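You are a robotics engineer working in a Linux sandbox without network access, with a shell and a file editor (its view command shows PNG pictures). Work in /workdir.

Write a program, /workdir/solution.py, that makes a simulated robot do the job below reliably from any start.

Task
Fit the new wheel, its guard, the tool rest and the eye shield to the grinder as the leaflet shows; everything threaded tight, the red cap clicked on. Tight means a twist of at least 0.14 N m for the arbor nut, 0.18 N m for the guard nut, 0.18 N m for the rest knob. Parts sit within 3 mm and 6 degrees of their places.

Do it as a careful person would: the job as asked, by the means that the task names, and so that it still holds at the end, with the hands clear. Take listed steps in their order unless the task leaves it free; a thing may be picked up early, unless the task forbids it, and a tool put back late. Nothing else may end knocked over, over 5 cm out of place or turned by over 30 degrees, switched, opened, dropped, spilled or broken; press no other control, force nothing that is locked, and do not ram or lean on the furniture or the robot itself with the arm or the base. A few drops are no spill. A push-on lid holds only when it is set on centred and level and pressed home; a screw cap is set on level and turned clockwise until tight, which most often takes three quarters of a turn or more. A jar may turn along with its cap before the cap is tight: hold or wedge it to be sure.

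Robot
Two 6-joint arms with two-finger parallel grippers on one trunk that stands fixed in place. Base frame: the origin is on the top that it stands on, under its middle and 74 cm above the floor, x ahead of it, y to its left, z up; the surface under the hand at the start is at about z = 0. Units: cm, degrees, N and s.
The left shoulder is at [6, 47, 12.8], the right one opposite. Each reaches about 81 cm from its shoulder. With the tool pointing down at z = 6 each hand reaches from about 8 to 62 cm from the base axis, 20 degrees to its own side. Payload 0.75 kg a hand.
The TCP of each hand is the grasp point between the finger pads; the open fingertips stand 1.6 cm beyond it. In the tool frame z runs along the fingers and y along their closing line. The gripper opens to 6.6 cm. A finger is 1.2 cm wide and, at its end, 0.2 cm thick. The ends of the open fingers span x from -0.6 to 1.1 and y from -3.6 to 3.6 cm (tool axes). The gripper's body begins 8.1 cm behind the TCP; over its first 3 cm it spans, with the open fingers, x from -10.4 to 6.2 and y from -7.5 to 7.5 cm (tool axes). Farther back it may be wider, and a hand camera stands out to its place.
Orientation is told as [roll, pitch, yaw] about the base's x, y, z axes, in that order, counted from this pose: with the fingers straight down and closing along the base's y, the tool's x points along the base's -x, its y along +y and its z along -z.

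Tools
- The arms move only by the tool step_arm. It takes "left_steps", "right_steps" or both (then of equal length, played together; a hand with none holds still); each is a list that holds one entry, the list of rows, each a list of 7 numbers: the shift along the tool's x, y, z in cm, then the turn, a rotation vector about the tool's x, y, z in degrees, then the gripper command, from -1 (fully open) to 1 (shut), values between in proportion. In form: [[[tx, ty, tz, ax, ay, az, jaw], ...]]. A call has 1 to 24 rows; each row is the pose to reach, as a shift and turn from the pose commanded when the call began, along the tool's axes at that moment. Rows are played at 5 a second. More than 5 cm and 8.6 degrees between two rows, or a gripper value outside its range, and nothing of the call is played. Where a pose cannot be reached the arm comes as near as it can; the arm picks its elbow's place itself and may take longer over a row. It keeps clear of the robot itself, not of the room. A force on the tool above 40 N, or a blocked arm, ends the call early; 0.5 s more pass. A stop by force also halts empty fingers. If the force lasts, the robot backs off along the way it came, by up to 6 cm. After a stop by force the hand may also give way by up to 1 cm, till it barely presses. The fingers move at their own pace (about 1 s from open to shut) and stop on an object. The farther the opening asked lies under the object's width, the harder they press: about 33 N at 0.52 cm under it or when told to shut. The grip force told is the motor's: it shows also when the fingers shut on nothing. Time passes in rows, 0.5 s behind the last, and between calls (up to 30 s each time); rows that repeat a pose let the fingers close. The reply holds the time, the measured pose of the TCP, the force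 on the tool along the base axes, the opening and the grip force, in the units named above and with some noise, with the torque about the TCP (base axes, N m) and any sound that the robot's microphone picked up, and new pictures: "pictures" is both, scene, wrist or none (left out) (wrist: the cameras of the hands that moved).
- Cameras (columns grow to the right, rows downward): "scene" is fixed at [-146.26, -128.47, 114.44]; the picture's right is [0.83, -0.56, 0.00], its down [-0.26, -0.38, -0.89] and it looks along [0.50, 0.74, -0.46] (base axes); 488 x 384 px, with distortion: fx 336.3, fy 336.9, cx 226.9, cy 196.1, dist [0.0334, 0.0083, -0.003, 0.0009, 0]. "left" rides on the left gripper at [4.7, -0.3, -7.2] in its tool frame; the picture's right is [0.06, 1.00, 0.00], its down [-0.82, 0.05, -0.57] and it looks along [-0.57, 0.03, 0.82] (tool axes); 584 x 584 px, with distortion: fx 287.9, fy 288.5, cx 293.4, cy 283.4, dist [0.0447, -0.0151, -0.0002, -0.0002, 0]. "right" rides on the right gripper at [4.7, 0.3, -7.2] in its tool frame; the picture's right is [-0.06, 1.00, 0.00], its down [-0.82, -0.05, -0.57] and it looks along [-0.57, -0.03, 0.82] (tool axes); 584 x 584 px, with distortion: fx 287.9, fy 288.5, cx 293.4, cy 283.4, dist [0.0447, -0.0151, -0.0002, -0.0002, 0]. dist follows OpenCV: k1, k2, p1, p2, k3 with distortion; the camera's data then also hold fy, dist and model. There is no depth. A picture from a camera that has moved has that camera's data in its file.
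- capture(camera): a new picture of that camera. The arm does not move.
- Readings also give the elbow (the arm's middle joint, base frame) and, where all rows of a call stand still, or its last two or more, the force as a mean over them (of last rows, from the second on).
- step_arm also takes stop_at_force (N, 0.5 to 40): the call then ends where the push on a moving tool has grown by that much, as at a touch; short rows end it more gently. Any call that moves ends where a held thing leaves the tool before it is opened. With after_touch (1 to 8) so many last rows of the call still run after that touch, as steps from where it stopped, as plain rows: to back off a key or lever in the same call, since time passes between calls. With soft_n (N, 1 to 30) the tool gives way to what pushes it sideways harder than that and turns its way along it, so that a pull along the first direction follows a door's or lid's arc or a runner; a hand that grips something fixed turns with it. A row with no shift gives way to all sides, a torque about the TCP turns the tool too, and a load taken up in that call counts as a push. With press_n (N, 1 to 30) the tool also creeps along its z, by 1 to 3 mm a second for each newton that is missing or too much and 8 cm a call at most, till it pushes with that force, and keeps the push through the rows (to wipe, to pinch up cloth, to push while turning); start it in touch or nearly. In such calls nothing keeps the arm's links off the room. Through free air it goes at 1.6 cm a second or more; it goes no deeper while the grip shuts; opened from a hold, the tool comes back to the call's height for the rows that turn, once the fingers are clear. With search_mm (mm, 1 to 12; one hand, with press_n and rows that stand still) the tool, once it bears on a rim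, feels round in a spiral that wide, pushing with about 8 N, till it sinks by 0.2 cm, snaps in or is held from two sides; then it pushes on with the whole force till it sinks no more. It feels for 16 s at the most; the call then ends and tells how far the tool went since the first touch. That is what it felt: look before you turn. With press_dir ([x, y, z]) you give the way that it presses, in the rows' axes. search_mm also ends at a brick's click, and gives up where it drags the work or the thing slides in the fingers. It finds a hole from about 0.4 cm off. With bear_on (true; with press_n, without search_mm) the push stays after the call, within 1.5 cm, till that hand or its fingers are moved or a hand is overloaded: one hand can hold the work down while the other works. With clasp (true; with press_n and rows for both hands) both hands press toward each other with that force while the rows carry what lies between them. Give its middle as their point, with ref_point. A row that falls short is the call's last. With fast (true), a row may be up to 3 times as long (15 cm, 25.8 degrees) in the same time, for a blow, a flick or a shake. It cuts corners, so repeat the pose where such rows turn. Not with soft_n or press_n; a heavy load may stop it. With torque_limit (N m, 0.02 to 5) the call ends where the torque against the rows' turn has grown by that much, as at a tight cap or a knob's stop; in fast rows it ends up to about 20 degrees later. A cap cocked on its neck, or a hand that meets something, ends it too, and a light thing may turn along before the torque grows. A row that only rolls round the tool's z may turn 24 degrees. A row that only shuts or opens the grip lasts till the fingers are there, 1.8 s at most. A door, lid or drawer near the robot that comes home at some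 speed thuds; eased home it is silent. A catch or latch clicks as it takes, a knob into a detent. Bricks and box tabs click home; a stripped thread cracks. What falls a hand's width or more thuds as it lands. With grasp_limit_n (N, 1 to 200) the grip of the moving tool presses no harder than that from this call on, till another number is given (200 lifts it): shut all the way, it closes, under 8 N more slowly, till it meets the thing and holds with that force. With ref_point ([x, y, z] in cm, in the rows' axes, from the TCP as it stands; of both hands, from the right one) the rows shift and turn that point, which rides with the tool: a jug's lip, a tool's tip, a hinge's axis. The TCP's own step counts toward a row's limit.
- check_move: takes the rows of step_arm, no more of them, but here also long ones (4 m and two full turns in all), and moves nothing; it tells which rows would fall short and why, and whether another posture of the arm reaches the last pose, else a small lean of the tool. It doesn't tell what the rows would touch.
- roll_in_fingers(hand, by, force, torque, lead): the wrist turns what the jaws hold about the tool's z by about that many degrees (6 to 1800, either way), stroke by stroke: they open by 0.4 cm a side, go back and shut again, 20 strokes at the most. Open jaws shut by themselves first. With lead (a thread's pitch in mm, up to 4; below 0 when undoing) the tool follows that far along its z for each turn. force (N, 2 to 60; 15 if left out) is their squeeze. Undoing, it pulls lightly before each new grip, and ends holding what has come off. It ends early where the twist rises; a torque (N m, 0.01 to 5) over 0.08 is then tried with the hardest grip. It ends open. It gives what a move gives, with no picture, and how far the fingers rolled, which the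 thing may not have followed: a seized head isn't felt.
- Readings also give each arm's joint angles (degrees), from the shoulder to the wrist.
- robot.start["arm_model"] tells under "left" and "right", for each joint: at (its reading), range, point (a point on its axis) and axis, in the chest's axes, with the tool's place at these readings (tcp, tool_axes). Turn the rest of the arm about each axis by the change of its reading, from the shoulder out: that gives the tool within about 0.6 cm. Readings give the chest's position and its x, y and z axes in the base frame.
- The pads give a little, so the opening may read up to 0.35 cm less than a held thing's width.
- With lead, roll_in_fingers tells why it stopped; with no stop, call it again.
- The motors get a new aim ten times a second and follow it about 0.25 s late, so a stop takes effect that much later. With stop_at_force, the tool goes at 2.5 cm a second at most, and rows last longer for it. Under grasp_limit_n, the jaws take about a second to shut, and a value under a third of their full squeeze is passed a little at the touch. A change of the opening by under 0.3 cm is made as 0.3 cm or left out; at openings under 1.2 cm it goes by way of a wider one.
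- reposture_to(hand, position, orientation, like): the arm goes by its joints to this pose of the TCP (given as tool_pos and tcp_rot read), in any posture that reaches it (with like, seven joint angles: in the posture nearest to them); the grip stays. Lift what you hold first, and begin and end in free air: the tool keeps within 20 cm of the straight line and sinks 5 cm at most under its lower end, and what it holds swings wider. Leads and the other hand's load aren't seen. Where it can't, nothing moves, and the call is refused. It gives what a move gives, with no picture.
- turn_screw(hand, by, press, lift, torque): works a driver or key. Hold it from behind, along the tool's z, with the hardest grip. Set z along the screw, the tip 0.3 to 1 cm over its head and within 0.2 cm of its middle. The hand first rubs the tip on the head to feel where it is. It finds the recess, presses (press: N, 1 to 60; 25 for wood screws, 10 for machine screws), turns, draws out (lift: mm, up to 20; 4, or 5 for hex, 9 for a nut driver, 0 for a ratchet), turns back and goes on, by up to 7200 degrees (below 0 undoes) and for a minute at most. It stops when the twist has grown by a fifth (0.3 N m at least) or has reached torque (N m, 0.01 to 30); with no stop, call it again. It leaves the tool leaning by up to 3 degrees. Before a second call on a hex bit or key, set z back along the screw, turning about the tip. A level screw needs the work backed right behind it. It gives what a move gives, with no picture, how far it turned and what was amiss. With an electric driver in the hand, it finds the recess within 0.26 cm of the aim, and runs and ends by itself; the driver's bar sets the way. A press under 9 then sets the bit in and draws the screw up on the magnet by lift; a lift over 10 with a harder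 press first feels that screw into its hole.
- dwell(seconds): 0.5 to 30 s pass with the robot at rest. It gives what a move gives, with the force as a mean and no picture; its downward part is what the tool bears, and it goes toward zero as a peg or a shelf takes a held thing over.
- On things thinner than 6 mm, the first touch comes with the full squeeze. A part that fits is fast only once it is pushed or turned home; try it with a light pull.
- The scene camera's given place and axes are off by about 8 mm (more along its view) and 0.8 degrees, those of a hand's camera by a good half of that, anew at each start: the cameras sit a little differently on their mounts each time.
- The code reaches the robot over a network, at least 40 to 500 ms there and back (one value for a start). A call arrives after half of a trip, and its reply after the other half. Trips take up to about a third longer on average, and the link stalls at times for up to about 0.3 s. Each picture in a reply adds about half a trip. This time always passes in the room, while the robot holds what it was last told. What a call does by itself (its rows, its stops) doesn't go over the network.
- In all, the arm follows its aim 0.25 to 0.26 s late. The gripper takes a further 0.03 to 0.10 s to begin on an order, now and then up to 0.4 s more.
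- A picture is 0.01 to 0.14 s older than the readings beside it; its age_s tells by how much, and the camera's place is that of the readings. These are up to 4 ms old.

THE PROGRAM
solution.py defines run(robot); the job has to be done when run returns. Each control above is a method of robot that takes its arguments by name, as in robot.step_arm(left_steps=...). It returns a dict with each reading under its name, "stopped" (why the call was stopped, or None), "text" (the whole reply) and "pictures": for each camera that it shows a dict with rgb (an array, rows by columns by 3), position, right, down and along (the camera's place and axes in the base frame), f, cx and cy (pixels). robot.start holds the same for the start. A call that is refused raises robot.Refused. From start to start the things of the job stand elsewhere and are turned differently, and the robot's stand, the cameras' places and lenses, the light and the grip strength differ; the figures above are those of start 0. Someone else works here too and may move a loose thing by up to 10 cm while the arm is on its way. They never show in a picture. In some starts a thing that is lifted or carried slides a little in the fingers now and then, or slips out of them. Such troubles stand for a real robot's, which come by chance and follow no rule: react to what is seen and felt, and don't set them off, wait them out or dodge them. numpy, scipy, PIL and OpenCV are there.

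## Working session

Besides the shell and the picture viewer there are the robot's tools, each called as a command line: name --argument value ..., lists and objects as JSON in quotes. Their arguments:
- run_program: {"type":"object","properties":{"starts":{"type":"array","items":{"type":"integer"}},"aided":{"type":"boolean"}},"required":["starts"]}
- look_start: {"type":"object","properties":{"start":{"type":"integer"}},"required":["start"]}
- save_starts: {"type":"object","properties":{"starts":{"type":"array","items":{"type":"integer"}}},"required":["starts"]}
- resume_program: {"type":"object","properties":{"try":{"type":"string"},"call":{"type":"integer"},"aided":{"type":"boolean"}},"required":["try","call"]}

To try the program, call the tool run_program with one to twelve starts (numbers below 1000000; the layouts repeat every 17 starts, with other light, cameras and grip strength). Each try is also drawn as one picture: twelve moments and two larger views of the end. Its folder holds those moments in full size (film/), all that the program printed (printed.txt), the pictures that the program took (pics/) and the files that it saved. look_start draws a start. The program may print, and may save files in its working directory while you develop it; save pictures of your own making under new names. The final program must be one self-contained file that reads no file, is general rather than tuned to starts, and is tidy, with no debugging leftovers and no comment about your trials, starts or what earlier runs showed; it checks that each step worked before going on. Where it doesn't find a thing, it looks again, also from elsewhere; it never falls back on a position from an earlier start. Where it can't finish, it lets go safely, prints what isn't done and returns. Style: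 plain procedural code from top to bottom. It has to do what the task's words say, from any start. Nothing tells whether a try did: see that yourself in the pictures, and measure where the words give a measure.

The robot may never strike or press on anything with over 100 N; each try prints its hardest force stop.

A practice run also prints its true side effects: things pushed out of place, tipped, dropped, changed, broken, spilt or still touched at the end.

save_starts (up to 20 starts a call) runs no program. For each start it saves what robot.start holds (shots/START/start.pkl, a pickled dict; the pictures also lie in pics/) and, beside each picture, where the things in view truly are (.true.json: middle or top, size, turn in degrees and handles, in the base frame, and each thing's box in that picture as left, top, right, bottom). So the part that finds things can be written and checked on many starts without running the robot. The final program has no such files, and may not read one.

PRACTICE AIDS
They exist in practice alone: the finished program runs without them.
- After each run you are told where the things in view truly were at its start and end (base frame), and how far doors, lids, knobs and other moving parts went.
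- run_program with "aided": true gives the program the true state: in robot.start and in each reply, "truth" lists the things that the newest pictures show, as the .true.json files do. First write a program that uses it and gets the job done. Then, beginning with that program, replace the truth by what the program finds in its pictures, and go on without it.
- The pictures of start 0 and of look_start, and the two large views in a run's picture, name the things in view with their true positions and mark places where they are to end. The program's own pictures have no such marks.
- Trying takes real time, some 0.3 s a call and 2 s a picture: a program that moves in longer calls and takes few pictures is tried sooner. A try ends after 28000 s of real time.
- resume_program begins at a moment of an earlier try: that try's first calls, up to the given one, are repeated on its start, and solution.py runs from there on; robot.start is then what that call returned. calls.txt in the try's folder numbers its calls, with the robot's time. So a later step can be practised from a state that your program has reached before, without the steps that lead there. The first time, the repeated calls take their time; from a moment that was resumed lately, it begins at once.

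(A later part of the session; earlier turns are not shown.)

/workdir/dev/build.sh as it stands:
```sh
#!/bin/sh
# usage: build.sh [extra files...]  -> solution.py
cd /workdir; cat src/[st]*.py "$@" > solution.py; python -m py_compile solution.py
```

```bash
cd /workdir; cat src/s7_plan* src/s7b_right* src/s8_survey*
```

```text
# ----------------------------------------------------------------------------- the job and how its parts are held

SHAFT = (0., 0.)
# In the leaflet's order: the kind, where it goes in the grinder's frame, its height there, and the heights at which it meets something on the way.
STEPS = [('bearing', SHAFT, 11.9, (SHAFT_TIP, 13.8)), ('guard back', SHAFT, PLATE, (STUD_TIP,)), ('collar', SHAFT, 13., (SHAFT_TIP, 13.8)),
         ('flange', SHAFT, 14., (SHAFT_TIP,)), ('bush', SHAFT, 14.8, (SHAFT_TIP,)), ('wheel', SHAFT, 14.8, (SHAFT_TIP, 16.4)),
         ('flange', SHAFT, 16.4, (SHAFT_TIP,)), ('arbor nut', SHAFT, 17.2, (SHAFT_TIP,)), *[('sleeve', stud, 12.9, (STUD_TIP,)) for stud in STUDS],
         ('hood', SHAFT, 12.9, (STUD_TIP, 13.9)), *[('guard nut', stud, 17.7, (STUD_TIP,)) for stud in STUDS],
         ('tool rest', REST_SCREW, PLATE, (14.1, 13.5)), ('knob', REST_SCREW, 13.3, (14.1,)), ('spark guard', POST, PLATE, (POST_TIP, 18.2)),
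         ('eye shield', POST, 13.4, (POST_TIP, 18.2)), ('cap', POST, 18.2, (POST_TIP,))]
# Parts that go over more than one pin, with their holes; threaded parts, with their pitch and the twist asked for (N m).
HOLES = {'guard back': STUDS, 'hood': STUDS, 'tool rest': [(0., 0.), (0., 2.4)]}
THREADS = {'arbor nut': (.18, .14), 'guard nut': (.1, .18), 'knob': (.1, .18)}
# A grip: its middle, the direction of the faces gripped (None: any), their distance, how low the fingers go on the upright part, and what speaks against it.
GRIPS = {'bearing': [((0., 0., .55), None, 3.5, .3, 0.)], 'guard back': [((0., 0., 1.), None, 4.75, .42, 0.)], 'collar': [((0., 0., .5), None, 2.5, .2, 0.)],
         'flange': [((0., 0., .33), None, 4.4, .05, 0.)], 'bush': [((0., 0., .75), None, 2.5, .45, 0.)], 'wheel': [((0., 3.7, 1.5), 0., 5.1, .95, 0.)],
         'arbor nut': [((0., 0., .6), None, 3., .25, 0.)], 'sleeve': [((0., 0., 3.2), None, 1.3, 2.8, 0.)], 'hood': [((0., 0., 5.5), None, 4.4, 4.95, 0.)],
         'guard nut': [((0., 0., 1.1), None, 2.58, .38, 0.)], 'tool rest': [((.7, 3.985, 3.7), 0., .47, 3.4, 0.)],
         'knob': [((0., 0., 1.85), 45., 2.75, 1.2, 0.), ((0., 0., 1.85), None, 2.75, 1.2, 2.)], 'spark guard': [((1.75, -1.75, 3.), -45., .28, 2.5, 0.)],
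         'eye shield': [((.15, 0., 3.5), 0., 1.7, 3.3, 0.), ((0., .15, 3.5), 90., 1.7, 3.3, 0.), ((-2.1, -1.76, 3.5), 40., .3, 3., 1.5)],
         'cap': [((0., 0., .7), None, 1.7, .3, 0.)], 'block': [((0., 0., 2.3), None, 4.4, 1.8, 0.)]}
TILTS, FINE_TILTS = (0., 10., 20., 30., 40., 50., -10., -20., -30.), np.arange(-40., 51., 5.)
TURN_STEP, BACK_OFF, EASE, THREAD_GAP = 12., 6., .25, .55
grasp_lists, failed_picks = {}, []


def seat_of(step):
    return compose(scene['grinder'], upright(*step[1], step[2]))


def stands_of(kind, pose):
    """The turns of a part about its own axis in which it looks the same."""
    repeats = LOOKS[kind][1]
    return [(pose[0], pose[1] @ rot_z(turn)) for turn in np.arange(0., 360., 360. / repeats if repeats else TURN_STEP)]


def grasp_pose(middle, lowest, azimuth, tilt):
    """The tool's pose in the part's frame. Leaning fingers grip nearer to their lower corner."""
    axes, toward_corner = tool_axes(azimuth, tilt), .28 * np.clip(tilt / 25, -1, 1)
    height = lowest + (.52 - abs(toward_corner)) * abs(math.sin(math.radians(tilt)))
    return np.array([*middle[:2], height]) - axes @ (FINGERTIP + (toward_corner, 0., 0.)), axes


def spares_part(kind, pose, width):
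    """Whether the open hand, at a pose in the part's frame, stays clear of the part."""
    balls = hand_balls(min(OPEN, width + 1.))
    balls[:, 3] *= balls[:, 2] < 0
    return clearance(balls, [shifted(pose, 40 * UP)], [(SHAPES[kind], upright(0., 0., 40.))])[0] > -.03


def grasps_of(kind, cramped=False):
    """The ways to hold an upright part; for a cramped place more of them, with less room to spare."""
    if (kind, cramped) not in grasp_lists:
        grasps, repeats = grasp_lists.setdefault((kind, cramped), []), LOOKS[kind][1]
        for middle, direction, width, lowest, drawback in GRIPS[kind]:
            any_side = np.arange(0., 360. / repeats, TURN_STEP) if repeats else np.arange(0., TURN_STEP, 4. if cramped else TURN_STEP)
            for azimuth in any_side if direction is None else (direction, direction + 180.):
                for tilt in FINE_TILTS if cramped else TILTS:
                    pose, cost = grasp_pose(middle, lowest, azimuth, tilt), (max(0., abs(tilt) - 10) / 22) ** 2 + .5 * (tilt < 0) + drawback
                    if spares_part(kind, pose, width):
                        grasps.append({'pose': pose, 'width': width, 'tilt': tilt, 'cost': cost, 'leeway': .3 * cramped})
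    return grasp_lists[kind, cramped]


def backed(pose, by):
    return shifted(pose, -by * pose[1][:, 2])


def pick_path(tool):
    return [tool, tool, backed(tool, 1.), backed(tool, 2.5), backed(tool, BACK_OFF)]


def lift_path(kind, grasp, tool, obstacles):
    """The way up for the tool with a part: straight if there is room, else back along the fingers, else None."""
    hold = invert(grasp['pose'])
    lifted = shifted(tool, (2.2 if kind == 'sleeve' and compose(tool, hold)[0][2] > .9 else .8) * UP)
    for way, balls in ((UP, hand_balls(grasp['width'], 3)), (-tool[1][:, 2], np.zeros((0, 4)))):
        path = [lifted, shifted(lifted, 2. * way), shifted(lifted, (BACK_OFF - 1.) * way)]
        if clearance(np.vstack([part_balls(kind, hold), balls]), path[1:], obstacles).min() > .1:
            return path
    return None


def place_path(tool, rise):
    return [shifted(tool, height * UP) for height in (0., .7, .7 + rise / 3, 2 * rise / 3, rise)] + [backed(tool, 2.), backed(tool, BACK_OFF)]


def rated(hand, stands, grasps, path_of, gaps, obstacles, carried=None):
    """For each grasp the best of the part's poses: (cost, that pose, opening)."""
    best = [(math.inf, None, None)] * len(grasps)
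    for width in {grasp['width'] for grasp in grasps}:
        options = []
        for index, grasp in enumerate(grasps):
            for stand in stands if grasp['width'] == width else ():
                path = path_of(compose(stand, grasp['pose']))
                cost = strain(hand, path[0])
                cost = cost if cost == math.inf else max(cost, *(strain(hand, tool) for tool in path[3:]))
                failures = sum(side == hand and norm(pose_error(tool, path[0]) / (3., 3., 3., 25., 25., 25.)) < 1 for side, tool in failed_picks)
                if cost < math.inf and failures < 3:
                    options.append((index, stand, path, cost + 4 * failures))
        for gap in gaps if options else ():
            opening = min(OPEN, width + 2 * gap)
            rooms = clearance(hand_balls(opening), [tool for option in options for tool in option[2]], obstacles).reshape(len(options), -1) + grasps[0]['leeway']
            for (index, stand, path, cost), crowded in zip(options, crowding(np.where(rooms[:, 0] > -.12, rooms[:, 1:].min(1), 0.))):
                cost = cost + crowded + 3 * (gaps[0] - gap)
                if (cost < best[index][0] and forearm_room(hand, [inverse(hand, path[0])], obstacles)[0] > 3.9
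                        and (carried is None or lift_path(carried, grasps[index], path[0], obstacles))):
                    best[index] = cost, stand, opening
    return best


def picks(hand, kind, stands, grasps, obstacles):
    return rated(hand, stands, grasps, pick_path, (.9, .45), obstacles, kind)


def release_pose(step):
    """Where the part is let go: at its seat, or as far down as the fingers can follow it."""
    return shifted(seat_of(step), {'bearing': .4, 'collar': .5, 'wheel': 1.}.get(step[0], 0.) * UP)


def about(centre, tool, angle, drop=0.):
    """The tool's pose turned about an upright pin, and lowered."""
    return centre + rot_z(angle) @ (tool[0] - centre) - drop * UP, rot_z(angle) @ tool[1]


def swing(hand, centre, tool, opening, obstacles):
    """The angles, anticlockwise and clockwise, up to which the tool can be turned about a pin."""
    angles = np.arange(-168., 169., 6.)
    tools = [about(centre, tool, angle) for angle in angles]
    free = (np.array([strain(hand, pose) for pose in tools]) < 3.5) & (clearance(hand_balls(opening), tools, obstacles) > -.05)
    ends = [6. * np.argmin(np.r_[side, False]) for side in (free[angles > 0], free[angles < 0][::-1])]
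    return min(ends[0], max(84., 168. - ends[1])), -min(ends[1], max(84., 168. - ends[0]))


def placings(hand, step, grasps, obstacles):
    """For each grasp its best turn at the grinder. A nut is set on turned back, so that its first stroke is a long one."""
    kind, rise = step[0], max(step[3][0] + 2., 19.6) - release_pose(step)[0][2]
    gap = THREAD_GAP if kind in THREADS else EASE
    found = rated(hand, stands_of(kind, release_pose(step)), grasps, lambda tool: place_path(tool, rise), (gap,), obstacles)
    for index, (cost, stand, opening) in enumerate(found):
        if kind in THREADS and cost < math.inf:
            tool = compose(stand, grasps[index]['pose'])
            first, last = swing(hand, stand[0], tool, opening, obstacles)
            back = max(angle for angle in np.arange(0., .7 * first + 1., 6.) if angle == 0 or strain(hand, about(stand[0], tool, angle, -rise - 1.)) < 3.)
            found[index] = cost + 250 / (first - last + 5) - 1.4, (stand[0], rot_z(back) @ stand[1]), opening
    return found


def cheapest(moves):
    return min([*moves, {'cost': math.inf}], key=lambda move: move['cost'])


def best_move(hand, part, grasps, gives, obstacles):
    """The cheapest way for a hand to take a part with one of the grasps, each of which has its way to give it away."""
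    options = sorted(((grasp, give) for grasp, give in zip(grasps, gives) if give[0] < math.inf), key=lambda option: option[0]['cost'] + option[1][0])
    takes = picks(hand, part['kind'], stands_of(part['kind'], part['pose']), [grasp for grasp, _ in options], obstacles)
    moves = [{'cost': grasp['cost'] + take[0] + give[0], 'hand': hand, 'part': part, 'grasp': grasp, 'stand': take[1], 'opening': take[2], 'to': give[1]}
             for (grasp, give), take in zip(options, takes)]
    return cheapest(moves)


def free_spots(kind, obstacles):
    """Places between the arms where a part of the kind can be set down; the roomiest and handiest first."""
    radius = np.linalg.norm(SHAPES[kind]['edges'][:, :2], axis=1).max()
    spots = level_grid((12., -36.), (47., 37.), 2., 0.).reshape(-1, 3).astype(float)
    rings = np.vstack([np.c_[circle(reach)[::2], np.full(len(circle(reach)[::2]), height)] for reach in (.1, radius / 2, radius, radius + 3.) for height in (.5, 4., 11.)])
    room = distance_to(obstacles, spots[:, None] + rings).min(1)
    spots, chosen = spots[room > .3][np.argsort((np.linalg.norm(spots - (24., 0., 0.), axis=1) / 25 - room)[room > .3])], []
    for spot in spots:
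        if len(chosen) < 6 and all(norm(spot - before) > 9 for before in chosen):
            chosen.append(spot)
    return chosen


def plan_move(step, parts):
    """The next move toward a step: straight to the grinder if one grasp serves, else to a better place on the table."""
    kind, grasps = step[0], grasps_of(step[0])
    gives = {hand: placings(hand, step, grasps, things()) for hand in HANDS}
    best = cheapest(best_move(hand, part, grasps, gives[hand], things(part)) for hand in HANDS for part in parts)
    for cramped, part in ((cramped, part) for cramped in (False, True) for part in parts):
        if best['cost'] < (math.inf if cramped else 5.):
            break
        obstacles, usable = things(part), {}
        for hand in HANDS:
            ways = grasps_of(kind, cramped)
            costs = np.array([way['cost'] + take[0] for way, take in zip(ways, picks(hand, kind, stands_of(kind, part['pose']), ways, obstacles))])
            usable[hand] = [ways[index] for index in np.argsort(costs)[:12] if costs[index] < math.inf]
        for spot in free_spots(kind, obstacles) if any(usable.values()) else ():
            for yaw in np.arange(0., 360., 120. if len(grasps) > 100 else 30.) if 0 < LOOKS[kind][1] < 4 else (0.,):
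                there = {'kind': kind, 'pose': upright(*spot, yaw)}
                onward = 2.5 + min(best_move(hand, there, grasps, gives[hand], obstacles)['cost'] for hand in HANDS)
                for hand in HANDS if onward < best['cost'] else ():
                    move = best_move(hand, part, usable[hand], picks(hand, kind, stands_of(kind, there['pose']), usable[hand], obstacles), obstacles)
                    if move['cost'] + onward < best['cost']:
                        best = dict(move, cost=move['cost'] + onward, staged=True)
            if best['cost'] < 6.:
                return best
    return best


# ----------------------------------------------------------------------------- setting a fallen part upright

# Further grips, for parts that may lie on the faces by which they are mostly held; and where plates are gripped across their thickness.
SIDE_GRIPS = {'tool rest': [((0., 1., .35), 90., 2.8, 0., 0.), ((.73, 3.985, 3.5), 90., 4.27, 0., 1.)],
              'spark guard': [((-.45, -.22, .4), 0., 2.65, 0., 6.), ((.22, .45, .4), 90., 2.65, 0., 6.)]}
PLATES = {'spark guard': (-.1, .1, .4), 'tool rest': (0., 1.2, .35)}
LEANS, LYING_GAP = np.arange(-180., 180., 5.), .55


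def has_fallen(part):
    return lean_of(part['pose']) > (35. if part['kind'] in WIDE else LEVEL)


def closing_lines(kind, pose):
    """The lines along which the fingers can close on a part: (middle, axes with y along the line, width, drawback, the end that is to come up)."""
    centre, repeats = weight_centre(SHAPES[kind]), LOOKS[kind][1]
    middle = np.array(PLATES.get(kind, (0., 0., SHAPES[kind]['high'][2] / 2)))
    lines = [(middle, rot_x(side), 2 * middle[2], 1., 1) for side in (-90., 90.)]
    for middle, direction, width, _, drawback in GRIPS[kind] + SIDE_GRIPS.get(kind, []):
        if direction is not None:
            sides = direction + np.arange(0., 360., 90. if repeats == 4 else 180.)
        else:
            sides = heading(pose[1][2]) + np.arange(0., 360., 180. if is_aslant(pose) else 20.)
        lines += [(centre + end * (middle - centre), rot_z(side), width, drawback, end) for side in sides for end in (1, -1)[:1 + (kind == 'sleeve')]]
    return lines


def lying_grasps(kind, pose):
    """The ways to grip a part as it lies, with the fingers anywhere round their closing line and clear of the table."""
    grasps = []
    for middle, frame, width, drawback, end in closing_lines(kind, pose):
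        fingers = hand_balls(width + 2 * LYING_GAP)[:-len(BOX_BALLS), :3]
        for tilt in LEANS:
            axes = pose[1] @ frame @ tool_axes(0., tilt)
            position = pose[0] + pose[1] @ middle - axes @ (FINGERTIP - (0., 0., .6))
            rise = max(0., .05 - (position + fingers @ axes.T)[:, 2].min())
            at = compose(invert(pose), (position + rise * UP, axes))
            if axes[2, 2] < -.35 and abs(axes[2, 1]) < .8 and rise < .7 and spares_part(kind, at, width):
                grasps.append({'pose': at, 'width': width, 'tilt': tilt * (frame[2, 2] > .5), 'end': end, 'leeway': .3,
                               'cost': drawback + 2 * rise + 8 * axes[2, 1] ** 2})
    return grasps


@functools.lru_cache(None)
def outcomes(kind, azimuth, end):
    """For each lean toward an azimuth in which a part may be let go: its pose on the table, and the cost of its fall and of the work that is left then."""
    centre, index = weight_centre(SHAPES[kind]), np.arange(len(LEANS))
    turns = np.array([rot_y(lean) @ rot_z(-azimuth) for lean in LEANS])
    heights = -((corners_of(*SHAPES[kind]['solids']) - centre) @ turns[:, 2].T).min(0)
    for _ in LEANS:
        beside = (index[:, None] + (0, -1, 1)) % len(LEANS)
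        index = beside[np.arange(len(LEANS)), heights[beside].argmin(1)]
    left = np.abs(LEANS[index]) if end > 0 else 180. - np.abs(LEANS[index])
    left = np.minimum(left, 180. - left) if kind in REVERSIBLE else left
    cost = np.where(left < LEVEL, 0., 7. + left / 12)
    cost = sum(share * np.roll(cost, shift) for shift, share in zip(range(-2, 3), (.1, .2, .4, .2, .1)))
    return heights[:, None] * UP - turns @ centre, turns, cost + np.abs(wrap(LEANS - LEANS[index])) / 15


def releases(kind, grasp):
    """The poses, but for their place and turn on the table, in which a part held with the grasp can be let go: (cost, pose)."""
    (position, axes), balls, found = grasp['pose'], hand_balls(grasp['width'], 2), []
    about_line = heading(axes[:, 1]) + 90. if abs(axes[2, 1]) < .5 else heading(axes[:, 2])
    for azimuth in about_line + np.arange(0., 180., 45.):
        origins, turns, costs = outcomes(kind, round(azimuth) % 180, grasp['end'])
        heights = origins[:, 2] + (position + balls[:, :3] @ axes.T) @ turns[:, 2].T - balls[:, 3:]
        drops, (_, roll, down) = np.maximum(0., -heights[:-len(BOX_BALLS)].min(0)), -(turns[:, 2] @ axes).T
        costs = costs + 4 * drops + 3 * roll ** 2 + (np.maximum(0., .65 - down) / .3) ** 2
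        free = (drops < .7) & (heights[-len(BOX_BALLS):].min(0) + drops > -.25) & (down > .25)
        found += [(costs[index], (origins[index] + drops[index] * UP, turns[index])) for index in np.flatnonzero(free)]
    return found


def plan_righting(part):
    """The move that best turns a fallen part toward upright: picked up with the hand leaning one way, set down with it leaning the other."""
    kind, obstacles, options = part['kind'], things(part), []
    grasps = lying_grasps(kind, part['pose'])
    for hand in HANDS:
        takes = rated(hand, [part['pose']], grasps, pick_path, (LYING_GAP,), obstacles, kind)
        takes = sorted(zip(grasps, takes), key=lambda pair: pair[0]['cost'] + pair[1][0])
        for rank, (grasp, take) in enumerate(takes):
            alike = any(all(before[key] == grasp[key] for key in ('tilt', 'width', 'end')) for before, _ in takes[:rank])
            if take[0] < math.inf and not (alike and LOOKS[kind][1] != 1):
                options += [(grasp['cost'] + take[0] + cost, hand, grasp, take[2], rest) for cost, rest in releases(kind, grasp)]
    best, spots = {'cost': math.inf}, free_spots(kind, obstacles)
    for rank, (cost, hand, grasp, opening, rest) in enumerate(sorted(options, key=lambda option: option[0])[:600]):
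        if cost < best['cost'] - .5 and (rank < 150 or best['cost'] == math.inf):
            stands = [compose(upright(*spot, yaw), rest) for spot in spots for yaw in np.arange(0., 360., 20.)]
            give, stand, _ = rated(hand, stands, [grasp], pick_path, (.6,), obstacles, kind)[0]
            if cost + give < best['cost']:
                best = {'cost': cost + give, 'hand': hand, 'part': part, 'grasp': grasp, 'stand': part['pose'], 'opening': opening, 'to': stand, 'staged': True}
    return best


# ----------------------------------------------------------------------------- looking the bench over

# Poses of the left hand (place, azimuth, tilt) and its opening; the right hand mirrors them half a round later.
SURVEY = [((44., 22., 27.), -80., 20., OPEN), ((35., 14., 27.), -45., 15., OPEN), ((30., 18., 28.), 10., 10., 0.), ((18., 14., 28.), -70., 5., OPEN),
          ((14., 22., 28.), 0., 0., OPEN), ((18., 26., 28.), -130., 5., OPEN), ((30., 34., 29.), -75., 10., 0.), ((30., 36., 29.), 55., 10., 3.3),
          ((30., 47., 31.), 0., 0., OPEN), ((20., 66., 28.), 35., -5., OPEN), ((42., 58., 29.), 20., 5., OPEN), ((42., 36., 29.), -10., 0., OPEN)]
PARKED = (24., 44., 31.), -10., 0.
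WANTED = [step[0] for step in STEPS] + ['peg board']
# Places that the grinder, the arms' feet or distance may keep from the survey.
CORNERS = [(55., 0.), (6., 22.), (6., -22.), (54., -30.), (54., 30.), (20., -64.), (42., -62.), (26., 48.)]


def sided(hand, place, azimuth, tilt):
    side = 1. if hand == 'left' else -1.
    return np.array(place) * (1., side, 1.), tool_axes(side * azimuth, tilt)


def survey(robot):
    views = []
    for index in range(len(SURVEY)):
        commands = {}
        for hand, stop in (('left', SURVEY[index]), ('right', SURVEY[index - 6])):
            arms[hand]['asked'] = stop[3]
            commands[hand] = commands_for(hand, paced(hand, [joints(hand), inverse(hand, sided(hand, *stop[:3]))]))
            commands[hand] += commands[hand][-1:]
        reply = play(robot, commands, pictures='wrist')
        views += [look(robot, hand, reply) for hand in HANDS]
    return views


def find_grinder(views):
    masks, found = [clear_pixels(view, ROBOT) for view in views], [(.38, None)]
    for pose in proposals(views, masks, 'grinder', upright(0., 0.), BENCH_LOW + (20., 0.), BENCH_HIGH, 8):
        near = best_views(views, (GRINDER, pose), [], 6)
        found.append(fit_standing(near, 'grinder', pose, [])[::-1])
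    return max(found, key=lambda entry: entry[0])[1]


def learn_scene(views):
    """Finds what stands on the bench. Returns whether the grinder is among it."""
    keepviews('survey', views)  # DBG
    learn_table_tone(views)
    scene['grinder'] = find_grinder(views)
    if scene['grinder'] is None:
        return False
    scene['fixed'] = ROBOT + [(GRINDER, scene['grinder'])]
    board = find_leaflet(views, [clear_pixels(view, things()) for view in views], things())
    if board is not None:
        scene['fixed'] += [(LEAFLET, board), (LEAFLET_FOOT, upright(*board[0][:2], 0., yaw_of(board)))]
    scene['loose'] = find_parts(views, WANTED, things())
    return True


def park(robot, hand):
    pose = sided(hand, *PARKED)
    if not arms[hand]['part']:
        arms[hand]['asked'] = OPEN
    return norm(tool_pose(hand)[0] - pose[0]) < 4 or travel(robot, hand, pose) is not None


def viewpoints(hand, target, tilts, distances):
    """Tool poses within reach from which the hand's camera looks at the target: (strain, azimuth, tilt, distance, pose, the camera's place)."""
    mount = camera_mount(hand, calibration[hand])
    for azimuth, tilt, distance in ((a, t, d) for a in np.arange(-180., 180., 15.) for t in tilts for d in distances):
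        axes = tool_axes(azimuth, tilt)
        eye = target - distance * axes @ mount[1][:, 2]
        pose = eye - axes @ mount[0], axes
        if strain(hand, pose) < math.inf:
            yield strain(hand, pose), azimuth, tilt, distance, pose, eye


def look_around(robot, spot, close=False):
    """Views from up to three sides: of the table round a spot, or close ones of what lies there."""
    target, views, taken = np.r_[spot[:2], 1.], [], []
    patch = target + level_grid((-8., -8.), (8.1, 8.1), 4., 0.).reshape(-1, 3) * (.15 if close else 1.)
    options = [(cost / 4 + distance / (12 if close else 30) + abs(tilt - (5. if close else -10.)) / 40 + 3 * hidden_by(things(), patch, eye).mean(), azimuth, hand, pose)
               for hand in HANDS for cost, azimuth, tilt, distance, pose, eye in viewpoints(hand, target, (-10., 5., 20.), (17., 22., 30.) if close else (30., 38.))]
    for _, azimuth, hand, pose in sorted(options, key=lambda option: option[0]):
        if len(views) < 3 and all(abs(wrap(azimuth - before)) > 50 for before in taken) and clearance(hand_balls(OPEN, 3), [pose], things())[0] > 1.7:
            taken.append(azimuth)
            park(robot, other(hand))
            arms[hand]['asked'] = OPEN
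            reply = travel(robot, hand, pose, still=2, pictures='wrist')
            views += [look(robot, hand, reply)] if reply else []
    return views


def middle_of(kind, pose):
    return pose[0] + pose[1] @ weight_centre(SHAPES[kind])


def look_closely(robot, kind, score, pose, expected):
    """Looks at what seems to be a part from close by, to tell how it lies. Returns whether it is the part."""
    if kind not in WIDE or score < .62:
        spot = middle_of(kind, pose)
        scene['loose'].append({'kind': kind, 'pose': pose})
        views = look_around(robot, spot, kind not in WIDE)
        scene['loose'].pop()
        found = find_fallen(views, kind, things(), spot[:2] - 7., spot[:2] + 7., expected)
        searched(kind, spot, views, found, expected)  # DBG
        score, pose = found[0] if found and (found[0][0] > FOUND or score < .68) else (score, pose)
    if score > FOUND:
        scene['loose'].append({'kind': kind, 'pose': pose, 'checked': True})
    return score > FOUND


def likeliest(kind, found, count):
    """The best of the fits, one for each place."""
    chosen = []
    for score, pose in found:
        if score > .36 and all(norm(middle_of(kind, pose) - middle_of(kind, before)) > 5. for _, before in chosen):
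            chosen.append((score, pose))
    return chosen[:count]


def search_near(robot, kind, expected):
    """Looks for a part round the pose in which it was last. Returns whether it is found."""
    views = look_around(robot, expected[0])
    found = find_fallen(views, kind, things(), expected[0][:2] - 22., expected[0][:2] + 22., expected)
    searched(kind, expected[0], views, found, expected)  # DBG
    return any(look_closely(robot, kind, score, pose, expected) for score, pose in likeliest(kind, found, 2))


def find_lost(robot):
    while scene['lost']:
        search_near(robot, *scene['lost'].pop())


def search_bench(robot, kind):
    """Looks the whole bench over again for a part, then closely at what resembles it and into the corners. Returns whether it is found."""
    if not all([park(robot, hand) for hand in HANDS]):
        return False
    views = survey(robot)
    found = find_fallen(views, kind, things(), BENCH_LOW, BENCH_HIGH, upright(0., 0.))
    searched(kind, np.zeros(3), views, found, upright(0., 0.))  # DBG
    return (any(look_closely(robot, kind, score, pose, upright(0., 0.)) for score, pose in likeliest(kind, found, 3))
            or any(search_near(robot, kind, upright(*spot)) for spot in CORNERS))
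```

```bash
cd /workdir; cat src/s5b_fallen* src/s6_room* src/s6b_move*
```

```text
# ----------------------------------------------------------------------------- finding a part that has fallen

REVERSIBLE = ('bearing', 'collar', 'bush', 'wheel', 'arbor nut', 'sleeve')


def rests_of(kind):
    """The poses in which a part can lie on the table, its centre of weight over the origin."""
    shape, repeats = SHAPES[kind], LOOKS[kind][1]
    centre, faces, rests, downs = weight_centre(shape), ConvexHull(corners_of(*shape['solids'])).equations, [], []
    heights = -(faces[:, :3] @ centre + faces[:, 3])
    for index in np.argsort(heights)[:(heights < heights.min() + 2.5).sum()]:
        down, height = faces[index, :3], heights[index]
        same = any(abs(down[2] - before[2]) < .1 if repeats != 1 else down @ before > .96 for before in downs)
        if (faces[:, :3] @ (centre + height * down) + faces[:, 3]).max() < .003 and not same and not (kind in REVERSIBLE and down[2] > .9):
            downs.append(down)
            axes = rot_y(math.degrees(math.acos(np.clip(-down[2], -1, 1)))) @ rot_z(-heading(down))
            rests.append((height * UP - axes @ centre, axes))
    return rests


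def ways_about(kind, pose, shift, rise, lean, turn):
    """The steps by which a part that lies somewhere may be off, turning about its centre of weight."""
    lever = -pose[1] @ weight_centre(SHAPES[kind])
    return np.vstack([np.diag([shift, shift, rise, 0., 0., 0.])[:3], [np.r_[np.radians(np.cross(axis, lever)), axis] for axis in np.diag([lean, lean, turn])]])


def fit_lying(views, kind, pose, others):
    """Fits a part that may lean a little otherwise than at pose, a wide one also much otherwise. Returns its pose and how well its edges agree."""
    shape, turn = SHAPES[kind], 8. * (LOOKS[kind][1] > 0 or is_aslant(pose))
    for size in (1., .6, .25) if kind in WIDE else (.5,):
        ways = ways_about(kind, pose, .6 * size, (1. if kind in WIDE else .2) * size, 10. * size, turn)
        pose = home_in(sights_of(views, [(shape, pose)], others, 5. if kind in WIDE else 2.5), pose, ways)
    return refine(sights_of(views, [(shape, pose)], others, 2.), pose, ways, (2.5, 1.5))[:2]


def fit_finely(views, kind, pose, others):
    """Fits a part once more, allowing each camera to stand a little off its place. Returns its score and pose."""
    shape, views, free = SHAPES[kind], [dict(view) for view in views], 1. * (lean_of(pose) > 0)
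    ways = ways_about(kind, pose, .1, .1 * free, 3. * free, 4. * (LOOKS[kind][1] > 0 or is_aslant(pose)))
    for reach in (.3, .1):
        for view in views:
            sights, across = sights_of([view], [(shape, pose)], others, 2.), np.linalg.svd([pose[0] - view['pose'][0]])[2][1:]
            steps = np.c_[step_grid((reach, .05), (reach, .05))[:, :2] @ across, np.zeros((round(40 * reach + 1) ** 2, 3))]
            view['pose'] = shifted(view['pose'], pose[0] - search(sights, pose, steps)[0])
        pose, agreement, _ = refine(sights_of(views, [(shape, pose)], others, 2.), pose, ways, (2., 1.5))
    corners = pose[0] + corners_of(*shape['solids']) @ pose[1].T
    afloat = min(corners[:, 2].min(), distance_to(others, corners).min()) * (kind not in WIDE)
    return agreement * doubt(views, kind, pose, others) - max(0., -.3 - corners[:, 2].min(), .4 * (afloat - .3) * free) - .02 * free, pose


def find_fallen(views, kind, others, low, high, expected):
    """Fits of a part that may lie in any way, the best first: (score, pose). Leaning as in the expected pose is taken as likeliest."""
    shape, masks, starts, found = SHAPES[kind], [clear_pixels(view, others) for view in views], [], []
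    fits = [pose for _, _, pose in sorted(candidates(views, masks, kind, others, low, high, 8), key=lambda entry: -entry[0])[:4]]
    for rest in rests_of(kind) + [upright(0., 0., 1.5)] * (kind in WIDE):
        steps, rough = step_grid((1., .2), (1., .2), None, None, None, (7., 7.) if LOOKS[kind][1] or is_aslant(rest) else None), []
        for pose in proposals(views, masks, kind, rest, low, high, 60 if is_aslant(rest) else 8):
            for start in starting_turns(kind, pose)[:1 if is_aslant(rest) else None]:
                scores = edge_scores(sights_of(views, [(shape, start)], others, 4.), start, steps, 1.5)
                rough.append((scores.max(), moved(start, steps[scores.argmax()])))
        starts += [pose for _, pose in sorted(rough, key=lambda entry: -entry[0])[:6 if is_aslant(rest) else 3]]
    for start in starts:
        near = best_views(views, (shape, start), others, 4)
        pose = fit_lying(near, kind, start, others)[0] if len(near) > 1 else upright(0., 0.)
        fits += [pose] * int(lean_of(pose) > (0. if kind in WIDE else LEVEL))
    for rank, pose in enumerate(fits):
        near = best_views(views, (shape, pose), others, 4)
        if near and not overlap(kind, pose, others, 1.) and all(norm(pose_error(pose, before) / (.2, .2, .2, 4., 4., 4.)) > 1 for before in fits[:rank]):
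            score, pose = fit_finely(near, kind, pose, others)
            found.append((score * (1 - .15 * (len(near) < min(2, len(views)))) + .04 * (pose[1][:, 2] @ expected[1][:, 2] > .7), pose))
    return sorted(found, key=lambda entry: -entry[0])


# ----------------------------------------------------------------------------- what stands where, and room to move

scene = {'grinder': None, 'fixed': list(ROBOT), 'loose': [], 'fitted': [], 'lost': [], 'heard': [], 'knocked': {}}
# For each arm: the motors' angles, the pose commanded and how the joints trail it, the opening read and asked,
# and the part held with its pose in the tool frame and the grasp meant.
arms = {hand: {'q': None, 'command': None, 'unsure': True, 'slack': np.zeros(6), 'droop': np.zeros(6), 'touching': False,
               'trim': np.zeros(6), 'watching': False, 'opening': OPEN, 'asked': OPEN, 'part': None, 'hold': None, 'grasp': None} for hand in HANDS}

# The rail, the hand's camera, the housing across from it and the wrist, as x, y and z ranges in the tool frame.
HAND_BOXES = ((-2.2, 2.2, -7.5, 7.5, -10.8, -8.1), (2., 6.2, -1.5, 1.5, -10.5, -6.7), (-11.2, -2., -2.3, 2.3, -15., -9.8), (-3.2, 3.2, -3.8, 3.8, -23., -10.8))
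HAND_CORNERS = np.array([(0., 7.5, -9.), (0., -7.5, -9.), (-11., 0., -11.), (6., 0., -8.), (0., 2.5, 1.6), (0., -2.5, 1.6)])
FOREARM_SHAPE = model(prism(circle(3.6)[::4], -3., 33., seen=False))


def finger_points():
    """Points on one finger, each with the room that it needs."""
    points = []
    for z in (1.56, 1.25, .9, .5, 0., -.6, -1.2, -1.8, -2.6, -3.4, -4.3, -5.3, -6.5):
        far, near, inner, outer = [np.interp(-z, -FINGER[:, 0], FINGER[:, k]) for k in range(1, 5)]
        step = .45 if z > -.1 else .8 if z > -2 else 1.2
        xs, ys = np.linspace(far, near, math.ceil((near - far) / step) + 1), np.linspace(inner, outer, math.ceil((outer - inner - .05) / step) + 1)
        points += [(x, y, z, .05 * (1.56 - z)) for x in xs for y in ys if x in (far, near) or y in (inner, outer)]
    return np.array(points)


def box_balls():
    balls = []
    for box in HAND_BOXES:
        axes = [np.linspace(low + 1.2, high - 1.2, math.ceil((high - low - 2.4) / 2.3) + 1) for low, high in np.reshape(box, (3, 2))]
        balls += [(x, y, z, 2.2) for x in axes[0] for y in axes[1] for z in axes[2]]
    return np.array(balls)


FINGER_POINTS, BOX_BALLS = finger_points(), box_balls()


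def hand_balls(opening, every=1):
    finger = FINGER_POINTS[::every] + (0., opening / 2, 0., 0.)
    return np.vstack([finger, finger * (1, -1, 1, 1), BOX_BALLS])


def part_balls(kind, hold, count=150):
    points = SHAPES[kind]['edges'][:, :3]
    points = points[::max(1, len(points) // count)]
    return np.c_[hold[0] + points @ hold[1].T, np.zeros(len(points))]


def hand_shape(opening):
    """A hand as a model in its tool frame."""
    solids = [prism(rectangle(*box[:4]), *box[4:], seen=False) for box in HAND_BOXES]
    for tipward, back in zip(FINGER, FINGER[1:]):
        for side in (-1, 1):
            solids.append(prism(rectangle(back[1], back[2], side * (opening / 2 + tipward[3]), side * (opening / 2 + back[4])), back[0], tipward[0], seen=False))
    return model(*solids)


def limb(start, end):
    way = (end - start) / norm(end - start)
    across = np.cross(way, (.6, .8, .01))
    across /= norm(across)
    return FOREARM_SHAPE, (start, np.c_[across, np.cross(way, across), way])


def arm_things(hand, q=None):
    """An arm with what it holds, as it stands or at the true joint angles q."""
    arm = arms[hand]
    elbow, wrist, tool = arm_points(hand, joints(hand) if q is None else q)
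    found = [(hand_shape(arm['opening']), tool), limb(elbow, wrist), limb(SHOULDER[hand], elbow)]
    return found + ([(SHAPES[arm['part']['kind']], compose(tool, arm['hold']))] if arm['part'] else [])


def other(hand):
    return HANDS[hand == 'left']


def assembly():
    return [(GRINDER, scene['grinder'])] + [(SHAPES[part['kind']], part['pose']) for part in scene['fitted']]


def things(*without):
    """All that stands on the bench, but for the given parts."""
    parts = [part for part in scene['loose'] + scene['fitted'] if all(part is not left_out for left_out in without)]
    return scene['fixed'] + [(SHAPES[part['kind']], part['pose']) for part in parts]


def clearance(balls, poses, obstacles):
    """For each pose of the tool, the least room between its balls and the obstacles or the table."""
    origins, axes = np.array([pose[0] for pose in poses], np.float32), np.array([pose[1] for pose in poses], np.float32)
    points = origins[:, None] + np.float32(balls[:, :3]) @ axes.transpose(0, 2, 1)
    over_table = points[..., 2] + 1.5 * (balls[:, 3] < .1)
    return (np.minimum(distance_to(obstacles, points), over_table) - balls[:, 3]).min(1)


def strain(hand, pose):
    """How awkward a pose is for the arm; infinite where it is out of reach."""
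    q = inverse(hand, pose)
    if q is None or q[2] < 33. or q[4] < 10. or abs(q[0]) > 125 or abs(q[3]) > 110:
        return math.inf
    if (np.abs(q - calibration[hand][:6] - (JOINT_MAX + JOINT_MIN) / 2) > (JOINT_MAX - JOINT_MIN) / 2 - 8).any():
        return math.inf
    from_base = min(math.hypot(x, y) + max(0., z - 8.) for x, y, z in (pose[0] - SHOULDER[hand] + HAND_CORNERS @ pose[1].T).tolist())
    excess = (62. - q[2]) / 22, (25. - q[4]) / 12, (abs(q[3]) - 45) / 45, (q[2] - 150) / 15, (abs(q[5]) - 145) / 15, (16.3 - from_base) / 2
    return sum(max(0., value) ** 2 for value in excess)


def crowding(room):
    return np.where(room > .02, (np.maximum(.9 - room, 0) / .45) ** 2, math.inf)


def forearm_room(hand, postures, obstacles):
    return distance_to(obstacles, np.array([np.linspace(*arm_points(hand, q)[:2], 8) for q in postures])).min(1)


def room_along(hand, path, obstacles):
    """The tool's places along joint angles, and at each the room of the hand with its load and of the forearm's axis."""
    arm = arms[hand]
    postures = np.vstack([np.linspace(start, end, math.ceil(np.abs((end - start) * (1., 1., .8, .4, .4, .25)).max() / 1.5) + 2) for start, end in zip(path, path[1:])])
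    poses, balls = [forward(hand, q) for q in postures], hand_balls(max(arm['opening'], arm['asked'] * (arm['part'] is None)), 3)
    if arm['part']:
        balls = np.vstack([balls, part_balls(arm['part']['kind'], arm['hold'])])
    return np.array([pose[0] for pose in poses]), np.c_[clearance(balls, poses, obstacles), forearm_room(hand, postures, obstacles)]


def raised(hand, q, height):
    """The hand with its turn kept, lifted to a height and drawn in as far as that needs."""
    position, axes = forward(hand, q)
    inward = (SHOULDER[hand] - position) * (1, 1, 0)
    for share in (0., .06, .12, .2, .3):
        pose = np.r_[(position + share * inward)[:2], max(height, position[2])], axes
        if strain(hand, pose) < math.inf:
            return inverse(hand, pose)
    return q


def detour(hand, start, end, is_clear):
    """Grows random paths from both postures till two of them meet. Returns the whole path, or None."""
    chance, trees = np.random.default_rng(0), ([[start]], [[end]])
    for attempt in range(400):
        growing, facing = trees[attempt % 2], trees[1 - attempt % 2]
        aim = start + (end - start) * chance.random() + chance.normal(size=6) * (18., 25., 25., 8., 25., 30.)
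        path = min(growing, key=lambda path: norm(path[-1] - aim))
        q = path[-1] + (aim - path[-1]) * min(1., chance.uniform(8., 40.) / norm(aim - path[-1]))
        if strain(hand, forward(hand, q)) < math.inf and abs(q[5]) < 165 and q[4] > 10 and is_clear([path[-1], q]):
            growing.append(path + [q])
            rest = min(facing, key=lambda path: norm(path[-1] - q))
            if is_clear([q, rest[-1]]):
                return (path + [q] + rest[::-1])[::1 - 2 * (attempt % 2)]
    return None


def route(hand, start, end, obstacles):
    """Joint angles to pass through between two postures, or None. Near them the arm may be as close to things as it is there."""
    ends = [[values[0] for values in room_along(hand, [q, q], obstacles)] for q in (start, end)]

    def is_clear(path, room=.7):
        tips, found = room_along(hand, path, obstacles)
        near_ends = np.min([there - .15 + .25 * np.linalg.norm(tips - tip, axis=1)[:, None] for tip, there in ends], 0)
        return bool((found >= np.minimum((room, 3.9), near_ends)).all())

    routes = [[start, end]]
    for height in (14., 22., 24., 27., 30., 36.):
        first, last = raised(hand, start, height), raised(hand, end, height)
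        routes += [[start, last, end], [start, first, end], [start, first, last, end]]
    tucked = [np.array([q[0], -25., 100., 0., 85., q[5]]) for q in (start, end)]
    for height in (0., 24., 30.):
        routes.append([start, raised(hand, start, height), *tucked, raised(hand, end, height), end])
    for room in (1.7, .9):
        for path in routes:
            if is_clear(path, room):
                return path
    return detour(hand, start, end, is_clear)


# ----------------------------------------------------------------------------- moving the arms

MOST_DROOP = np.array([.2, .8, .8, .5, .6, .3])


def trailing(hand, q):
    """How the soft joints trail their command: by so much under the arm's weight, and by up to so much either way through friction."""
    elbow, wrist, tool = arm_points(hand, q)
    upper, fore, outer = np.diff([SHOULDER[hand], elbow, wrist, tool[0]], axis=0) @ rot_z(q[0])[:, 0]
    return (np.array([0., .65 - .03 * upper - .051 * fore - .018 * outer, -.33, 0., -.007 * outer, 0.]),
            np.array([.13, .38 + .0157 * (upper + fore + outer), .47, .1, .2, .11]))


def resting_command(hand):
    return forward(hand, arms[hand]['q'] + trailing(hand, arms[hand]['q'])[0])


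def note(reply):
    scene['heard'] += re.findall('snap|click', str(reply.get('heard')))
    for hand in HANDS:
        if hand + '_joint angles' in reply:
            arms[hand].update(q=read_joints(reply, hand), opening=float(reply[hand + '_gripper_width']), angles=list(reply[hand + '_joint angles']),
                              force=np.array(reply[hand + '_wrist_force']), torque=np.array(reply[hand + '_ft_torque']))
    return reply


def joints(hand):
    return arms[hand]['q'] + calibration[hand][:6] + arms[hand]['trim']


def tool_pose(hand):
    return forward(hand, joints(hand))


def held_pose(hand):
    return compose(tool_pose(hand), arms[hand]['hold'])


def play(robot, commands, still=0, **options):
    """Sends each hand's commanded poses as rows, in as many calls as that takes."""
    length = max(len(poses) for poses in commands.values()) + still
    for first in range(0, length, 24):
        steps = {}
        for hand, poses in commands.items():
            poses, (origin, axes) = (poses + poses[-1:] * length)[:length][first:first + 24], arms[hand]['command']
            jaw = min(1., max(-1., 1 - 2 * arms[hand]['asked'] / OPEN))
            steps[hand + '_steps'] = [[[*map(float, (pose[0] - origin) @ axes), *map(float, vec_of(axes.T @ pose[1])), jaw] for pose in poses]]
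            arms[hand]['command'] = poses[-1]
        last = first + 24 >= length
        reply = note(robot.step_arm(**steps, **{key: value for key, value in options.items() if last or key != 'pictures'}))
        if 'out of reach' in reply['text']:
            for hand in commands:
                arms[hand]['unsure'] = True
        if reply['stopped']:
            for hand in commands:
                arms[hand].update(command=resting_command(hand), unsure=True, slack=np.zeros(6))
            break
    for hand, arm in arms.items():
        if arm['part'] and (arm['opening'] < arm['grasp']['width'] - .7 or hand in commands and 'left the tool' in (reply['stopped'] or '')):
            lose_part(hand)
    return reply


def lose_part(hand):
    say('LOST', hand, pp(held_pose(hand)))  # DBG
    kind, arms[hand]['part'] = arms[hand]['part']['kind'], None
    for block in [part for part in scene['loose'] if part['kind'] == 'block' and kind == 'wheel']:
        scene['loose'] = [part for part in scene['loose'] if part is not block]
        scene['knocked'].setdefault('block', block['pose'])
        scene['lost'].append(('block', block['pose']))
    scene['lost'].append((kind, held_pose(hand)))


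def commands_for(hand, path, touching=False):
    """Commanded poses that take the soft joints along a path of true joint angles.

    Where the last move ended short in free air, that is put down to weight and made up for; not so after
    a move that may have touched something, or the tool would press ever harder on it.
    """
    arm, q = arms[hand], arms[hand]['q']
    sag, friction = trailing(hand, q)
    lag = inverse(hand, arm['command']) - q - sag
    if not arm['touching']:
        beyond = lag - arm['droop'] - np.where(np.abs(arm['slack']) > .9 * friction, arm['slack'], np.clip(lag - arm['droop'], -friction, friction))
        arm['droop'] = np.clip(arm['droop'] + .45 * beyond, -MOST_DROOP, MOST_DROOP)
    slack, commands = np.clip(lag - arm['droop'], -friction, friction), [arm['command']]
    for goal in np.array(path) - calibration[hand][:6] - arm['trim']:
        sag, friction = trailing(hand, goal)
        slack, q = np.clip(slack + 2.5 * (goal - q), -friction, friction), goal
        pose = forward(hand, q + sag + slack + arm['droop'])
        step = pose_error(pose, commands[-1])
        count = math.ceil(max(norm(step[:3]) / 4.7, norm(step[3:]) / 8.4, 1e-6))
        commands += [moved(pose, -step * (count - 1 - i) / count) for i in range(count)]
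    arm.update(slack=slack, touching=touching)
    return commands[1:]


def paced(hand, corners):
    """Joint angles, one a row, through the corners of a route; slow at its two ends."""
    dense = np.vstack([corners[0]] + [np.linspace(a, b, math.ceil(np.abs(b - a).max() / 2) + 2)[1:] for a, b in zip(corners, corners[1:])])
    steps = np.array([pose_error(forward(hand, b), forward(hand, a)) for a, b in zip(dense, dense[1:])])
    run = np.r_[0, np.cumsum(np.maximum(np.linalg.norm(steps[:, :3], axis=1) / 3.8, np.linalg.norm(steps[:, 3:], axis=1) / 7.8) + 1e-6)]
    count = math.ceil(run[-1] + 2.2)
    pace = np.minimum(1., np.minimum(np.arange(count) + 1.2, count - np.arange(count) - .5) / 2.5)
    return [np.array([np.interp(at, run, column) for column in dense.T]) for at in np.cumsum(pace) / pace.sum() * run[-1]]


def settle_command(robot, hand):
    """Makes the command known exactly again; only in free air."""
    pose = resting_command(hand)
    angles = Rotation.from_matrix(pose[1] @ TOOL_DOWN.T).as_euler('xyz', degrees=True)
    try:
        note(robot.reposture_to(hand=hand, position=pose[0].tolist(), orientation=angles.tolist(), like=arms[hand]['angles']))
        arms[hand].update(command=pose, unsure=False, slack=np.zeros(6), droop=np.zeros(6))
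    except robot.Refused:
        say('refused')  # DBG
        arms[hand]['command'] = arms[hand]['command'] or pose


def travel(robot, hand, pose, **options):
    """Takes the tool to a pose by a clear route. Returns the reply, or None where it did not get there."""
    if arms[hand]['unsure']:
        settle_command(robot, hand)
    goal, arms[hand]['watching'] = inverse(hand, pose), False
    corners = None if goal is None else route(hand, joints(hand), goal, things() + arm_things(other(hand)))
    say('no route', hand, pp(tool_pose(hand)), pp(pose)) if not corners else 0  # DBG
    reply = corners and play(robot, {hand: commands_for(hand, paced(hand, corners))}, **options)
    return reply if reply and not reply['stopped'] and norm(tool_pose(hand)[0] - pose[0]) < 3. else None


def line_of(hand, poses, speed):
    """Joint angles, one a row, that take the tool through poses in straight lines at so many cm a row."""
    path, start = [], tool_pose(hand)
    for pose in poses:
        step = pose_error(pose, start)
        count = math.ceil(max(norm(step[:3]) / speed, norm(step[3:]) / 6., 1e-6))
        path += [inverse(hand, moved(start, step * (i + 1) / count)) for i in range(count)]
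        start = pose
    return [q for q in path if q is not None] or [joints(hand)]


def glide(robot, hand, poses, speed, touching=False, **options):
    return play(robot, {hand: commands_for(hand, line_of(hand, poses, speed), touching)}, **options)


def with_jaws(hand, opening, commands=()):
    """Commands that begin with a row in which only the fingers move."""
    arms[hand]['asked'] = opening
    return {hand: [arms[hand]['command'], *commands]}


def look(robot, hand, reply=None):
    """The hand's view, from the reply where that holds one, else from a new picture."""
    pictures = reply['pictures'] if reply and hand in (reply.get('pictures') or {}) else robot.capture(camera=hand)['pictures']
    return make_view(hand, arms[hand]['q'], arms[hand]['opening'], pictures[hand])
```

```bash
cd /workdir; sh dev/build.sh dev/dbg.py; cat > dev/lint.py <<'E'
import ast,sys,builtins,symtable
src=open(sys.argv[1]).read(); top=symtable.symtable(src,'s','exec')
glob={s.get_name() for s in top.get_symbols() if s.is_assigned() or s.is_imported() or s.is_namespace()}
used=set()
def walk(t,path):
    for s in t.get_symbols():
        n=s.get_name()
        if s.is_referenced() and (s.is_global() or t is top):
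            used.add(n)
            if n not in glob and not hasattr(builtins,n): print('undefined',path,n)
    for c in t.get_children(): walk(c,path+'.'+c.get_name())
walk(top,'')
print('unused globals',sorted(glob-used-{'run'}))
tree=ast.parse(src)
for f in ast.walk(tree):
    if isinstance(f,ast.FunctionDef):
        st={n.id for n in ast.walk(f) if isinstance(n,ast.Name) and isinstance(n.ctx,ast.Store)}|{a.arg for a in f.args.args}
        ld={n.id for n in ast.walk(f) if isinstance(n,ast.Name) and isinstance(n.ctx,ast.Load)}
        if st-ld-{'_'}: print('unused in',f.name,st-ld-{'_'})
E
python dev/lint.py solution.py; cat dev/detect_all.py; cat dev/o.sh; cat dev/drop.py
```

```text
unused globals ['os', 'restore', 'shot', 'z']
unused in lowest_release {'step'}
unused in started {'robot'}
exec(open('/workdir/dev/load.py').read())
for s in map(int,sys.argv[1:]):
    usecal(s); finger_masks.clear(); V=views_of(loadlog(s))[-24:] if s not in (12,15) else [v for v in views_of(loadlog(s)) if v['tag'] not in ('jaw','other')][-24:]
    scene.update(fixed=list(ROBOT),loose=[]); ok=learn_scene(V); T=aligned(s); out=[]
    for n,q in T:
        c=[p for p in scene['loose'] if p['kind']==n and norm(p['pose'][0]-q[0])<1.]
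        if not c: out.append(f'MISS {n} {q[0].round()}')
    out+=[f"FALSE {p['kind']} {p['pose'][0].round()}" for p in scene['loose'] if not any(n==p['kind'] and norm(p['pose'][0]-q[0])<1. for n,q in T)]
    print(s,len(V),len(scene['fixed']),*out,sep=' | ',flush=True)
#!/bin/sh
# compact view of a run's out.txt
grep -v '   fits' /workdir/runs/$1/out.txt | sed -e "s/'//g" -e 's/  */ /g' -e 's/\[ /[/g' -e 's/ \]/]/g' -e 's/\([[ -]\)0\./\1./g' -e '/ sink /s/ T \[[^]]*\].*//' -e '/ near /s/ T \[[^]]*\].*//' -e '/ aim /s/ T \[[^]]*\].*//' -e '/ sink /s/ rot \[[^]]*\]//' -e 's/ g [0-9.]*//' -e 's/, / /g' | cut -c1-${2:-220}


def run(robot):
    robot=Spy(robot); note(robot.start)
    for hand in HANDS: settle_command(robot,hand)
    if not look_over(robot): return
    clear_hands(robot); started(robot)
    S=int(os.getcwd().split('start')[-1].split('_')[0]); rng=np.random.default_rng(S)
    X=['knob','cap','tool rest','spark guard','eye shield','wheel','knob','cap','flange','tool rest','spark guard','eye shield','collar','bush','arbor nut','bearing','guard back']
    for kind in ['sleeve','guard nut']+[X[(S*5+k*3)%len(X)] for k in range(9)]:
        if time.time()-T0>2300: break
        failed_picks.clear(); moves=[]
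        for part in [p for p in scene['loose'] if p['kind']==kind and not has_fallen(p)]:
            G=grasps_of(kind)
            for hand in HANDS:
                moves+=[{'cost':g['cost']+t[0]+rng.random(),'hand':hand,'part':part,'grasp':g,'stand':t[1],'opening':t[2]} for g,t in zip(G,picks(hand,kind,stands_of(kind,part['pose']),G,things(part)))]
        move=cheapest(moves)
        if move['cost']==math.inf: say('#### skip',kind); continue
        hand=move['hand']; park(robot,other(hand)); say('####',kind,round(time.time()-T0))
        if pick_up(robot,move):
            here=tool_pose(hand)
            for k in range(200):
                a=rng.uniform(0,360); R=rot_z(rng.uniform(-40,40))@rot_z(a)@rot_y(rng.uniform(5,15) if kind in WIDE else rng.uniform(45,80))@rot_z(-a)@here[1]
                pose=here[0]+(*rng.normal(size=2)*1.5,rng.uniform(-2,2)+k*.02),R
                if strain(hand,pose)<3 and clearance(np.vstack([hand_balls(OPEN),part_balls(kind,arms[hand]['hold'])]),[pose],things())[0]>.8 and travel(robot,hand,pose): break
            if arms[hand]['part']:
                lose_part(hand); play(robot,with_jaws(hand,OPEN),still=4)
        for k in range(6):
            while scene['lost']:
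                ok=search_near(robot,*scene['lost'].pop())
            F=[p for p in scene['loose'] if p['kind']==kind and has_fallen(p)]
            if not F or k==5: say('#### result',kind,k,'fallen' if F else 'upright' if ok else 'notfound',truth(kind,scene['loose'][-1]['pose'][0]) if ok else ''); break
            move=cheapest(plan_righting(p) for p in F)
            if move['cost']==math.inf: say('#### result',kind,k,'noplan'); F[0]['kind']=kind; break
            hand=move['hand']; t0=compose(move['stand'],move['grasp']['pose'])[1]; t1=compose(move['to'],move['grasp']['pose'])[1]; f=lambda R:round(math.degrees(math.atan2(-R[2,0],-R[2,2])))
            say('=====',kind,round(move['cost'],1),hand,f"{f(t0)}({round(math.degrees(math.asin(t0[2,1])))})>{f(t1)}",pp(move['stand']),'to',pp(move['to']))
            park(robot,other(hand))
            if pick_up(robot,move):
                say('picked',forces(hand),pp(arms[hand]['hold'],invert(move['grasp']['pose'])))
                if not put_down(robot,hand,move['to'],invert(arms[hand]['hold'])) and arms[hand]['part']:
                    say('not put'); lose_part(hand); play(robot,with_jaws(hand,OPEN),still=4)
        savecalls()
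    clear_hands(robot); savecalls(); dump('end'); print('done')
```

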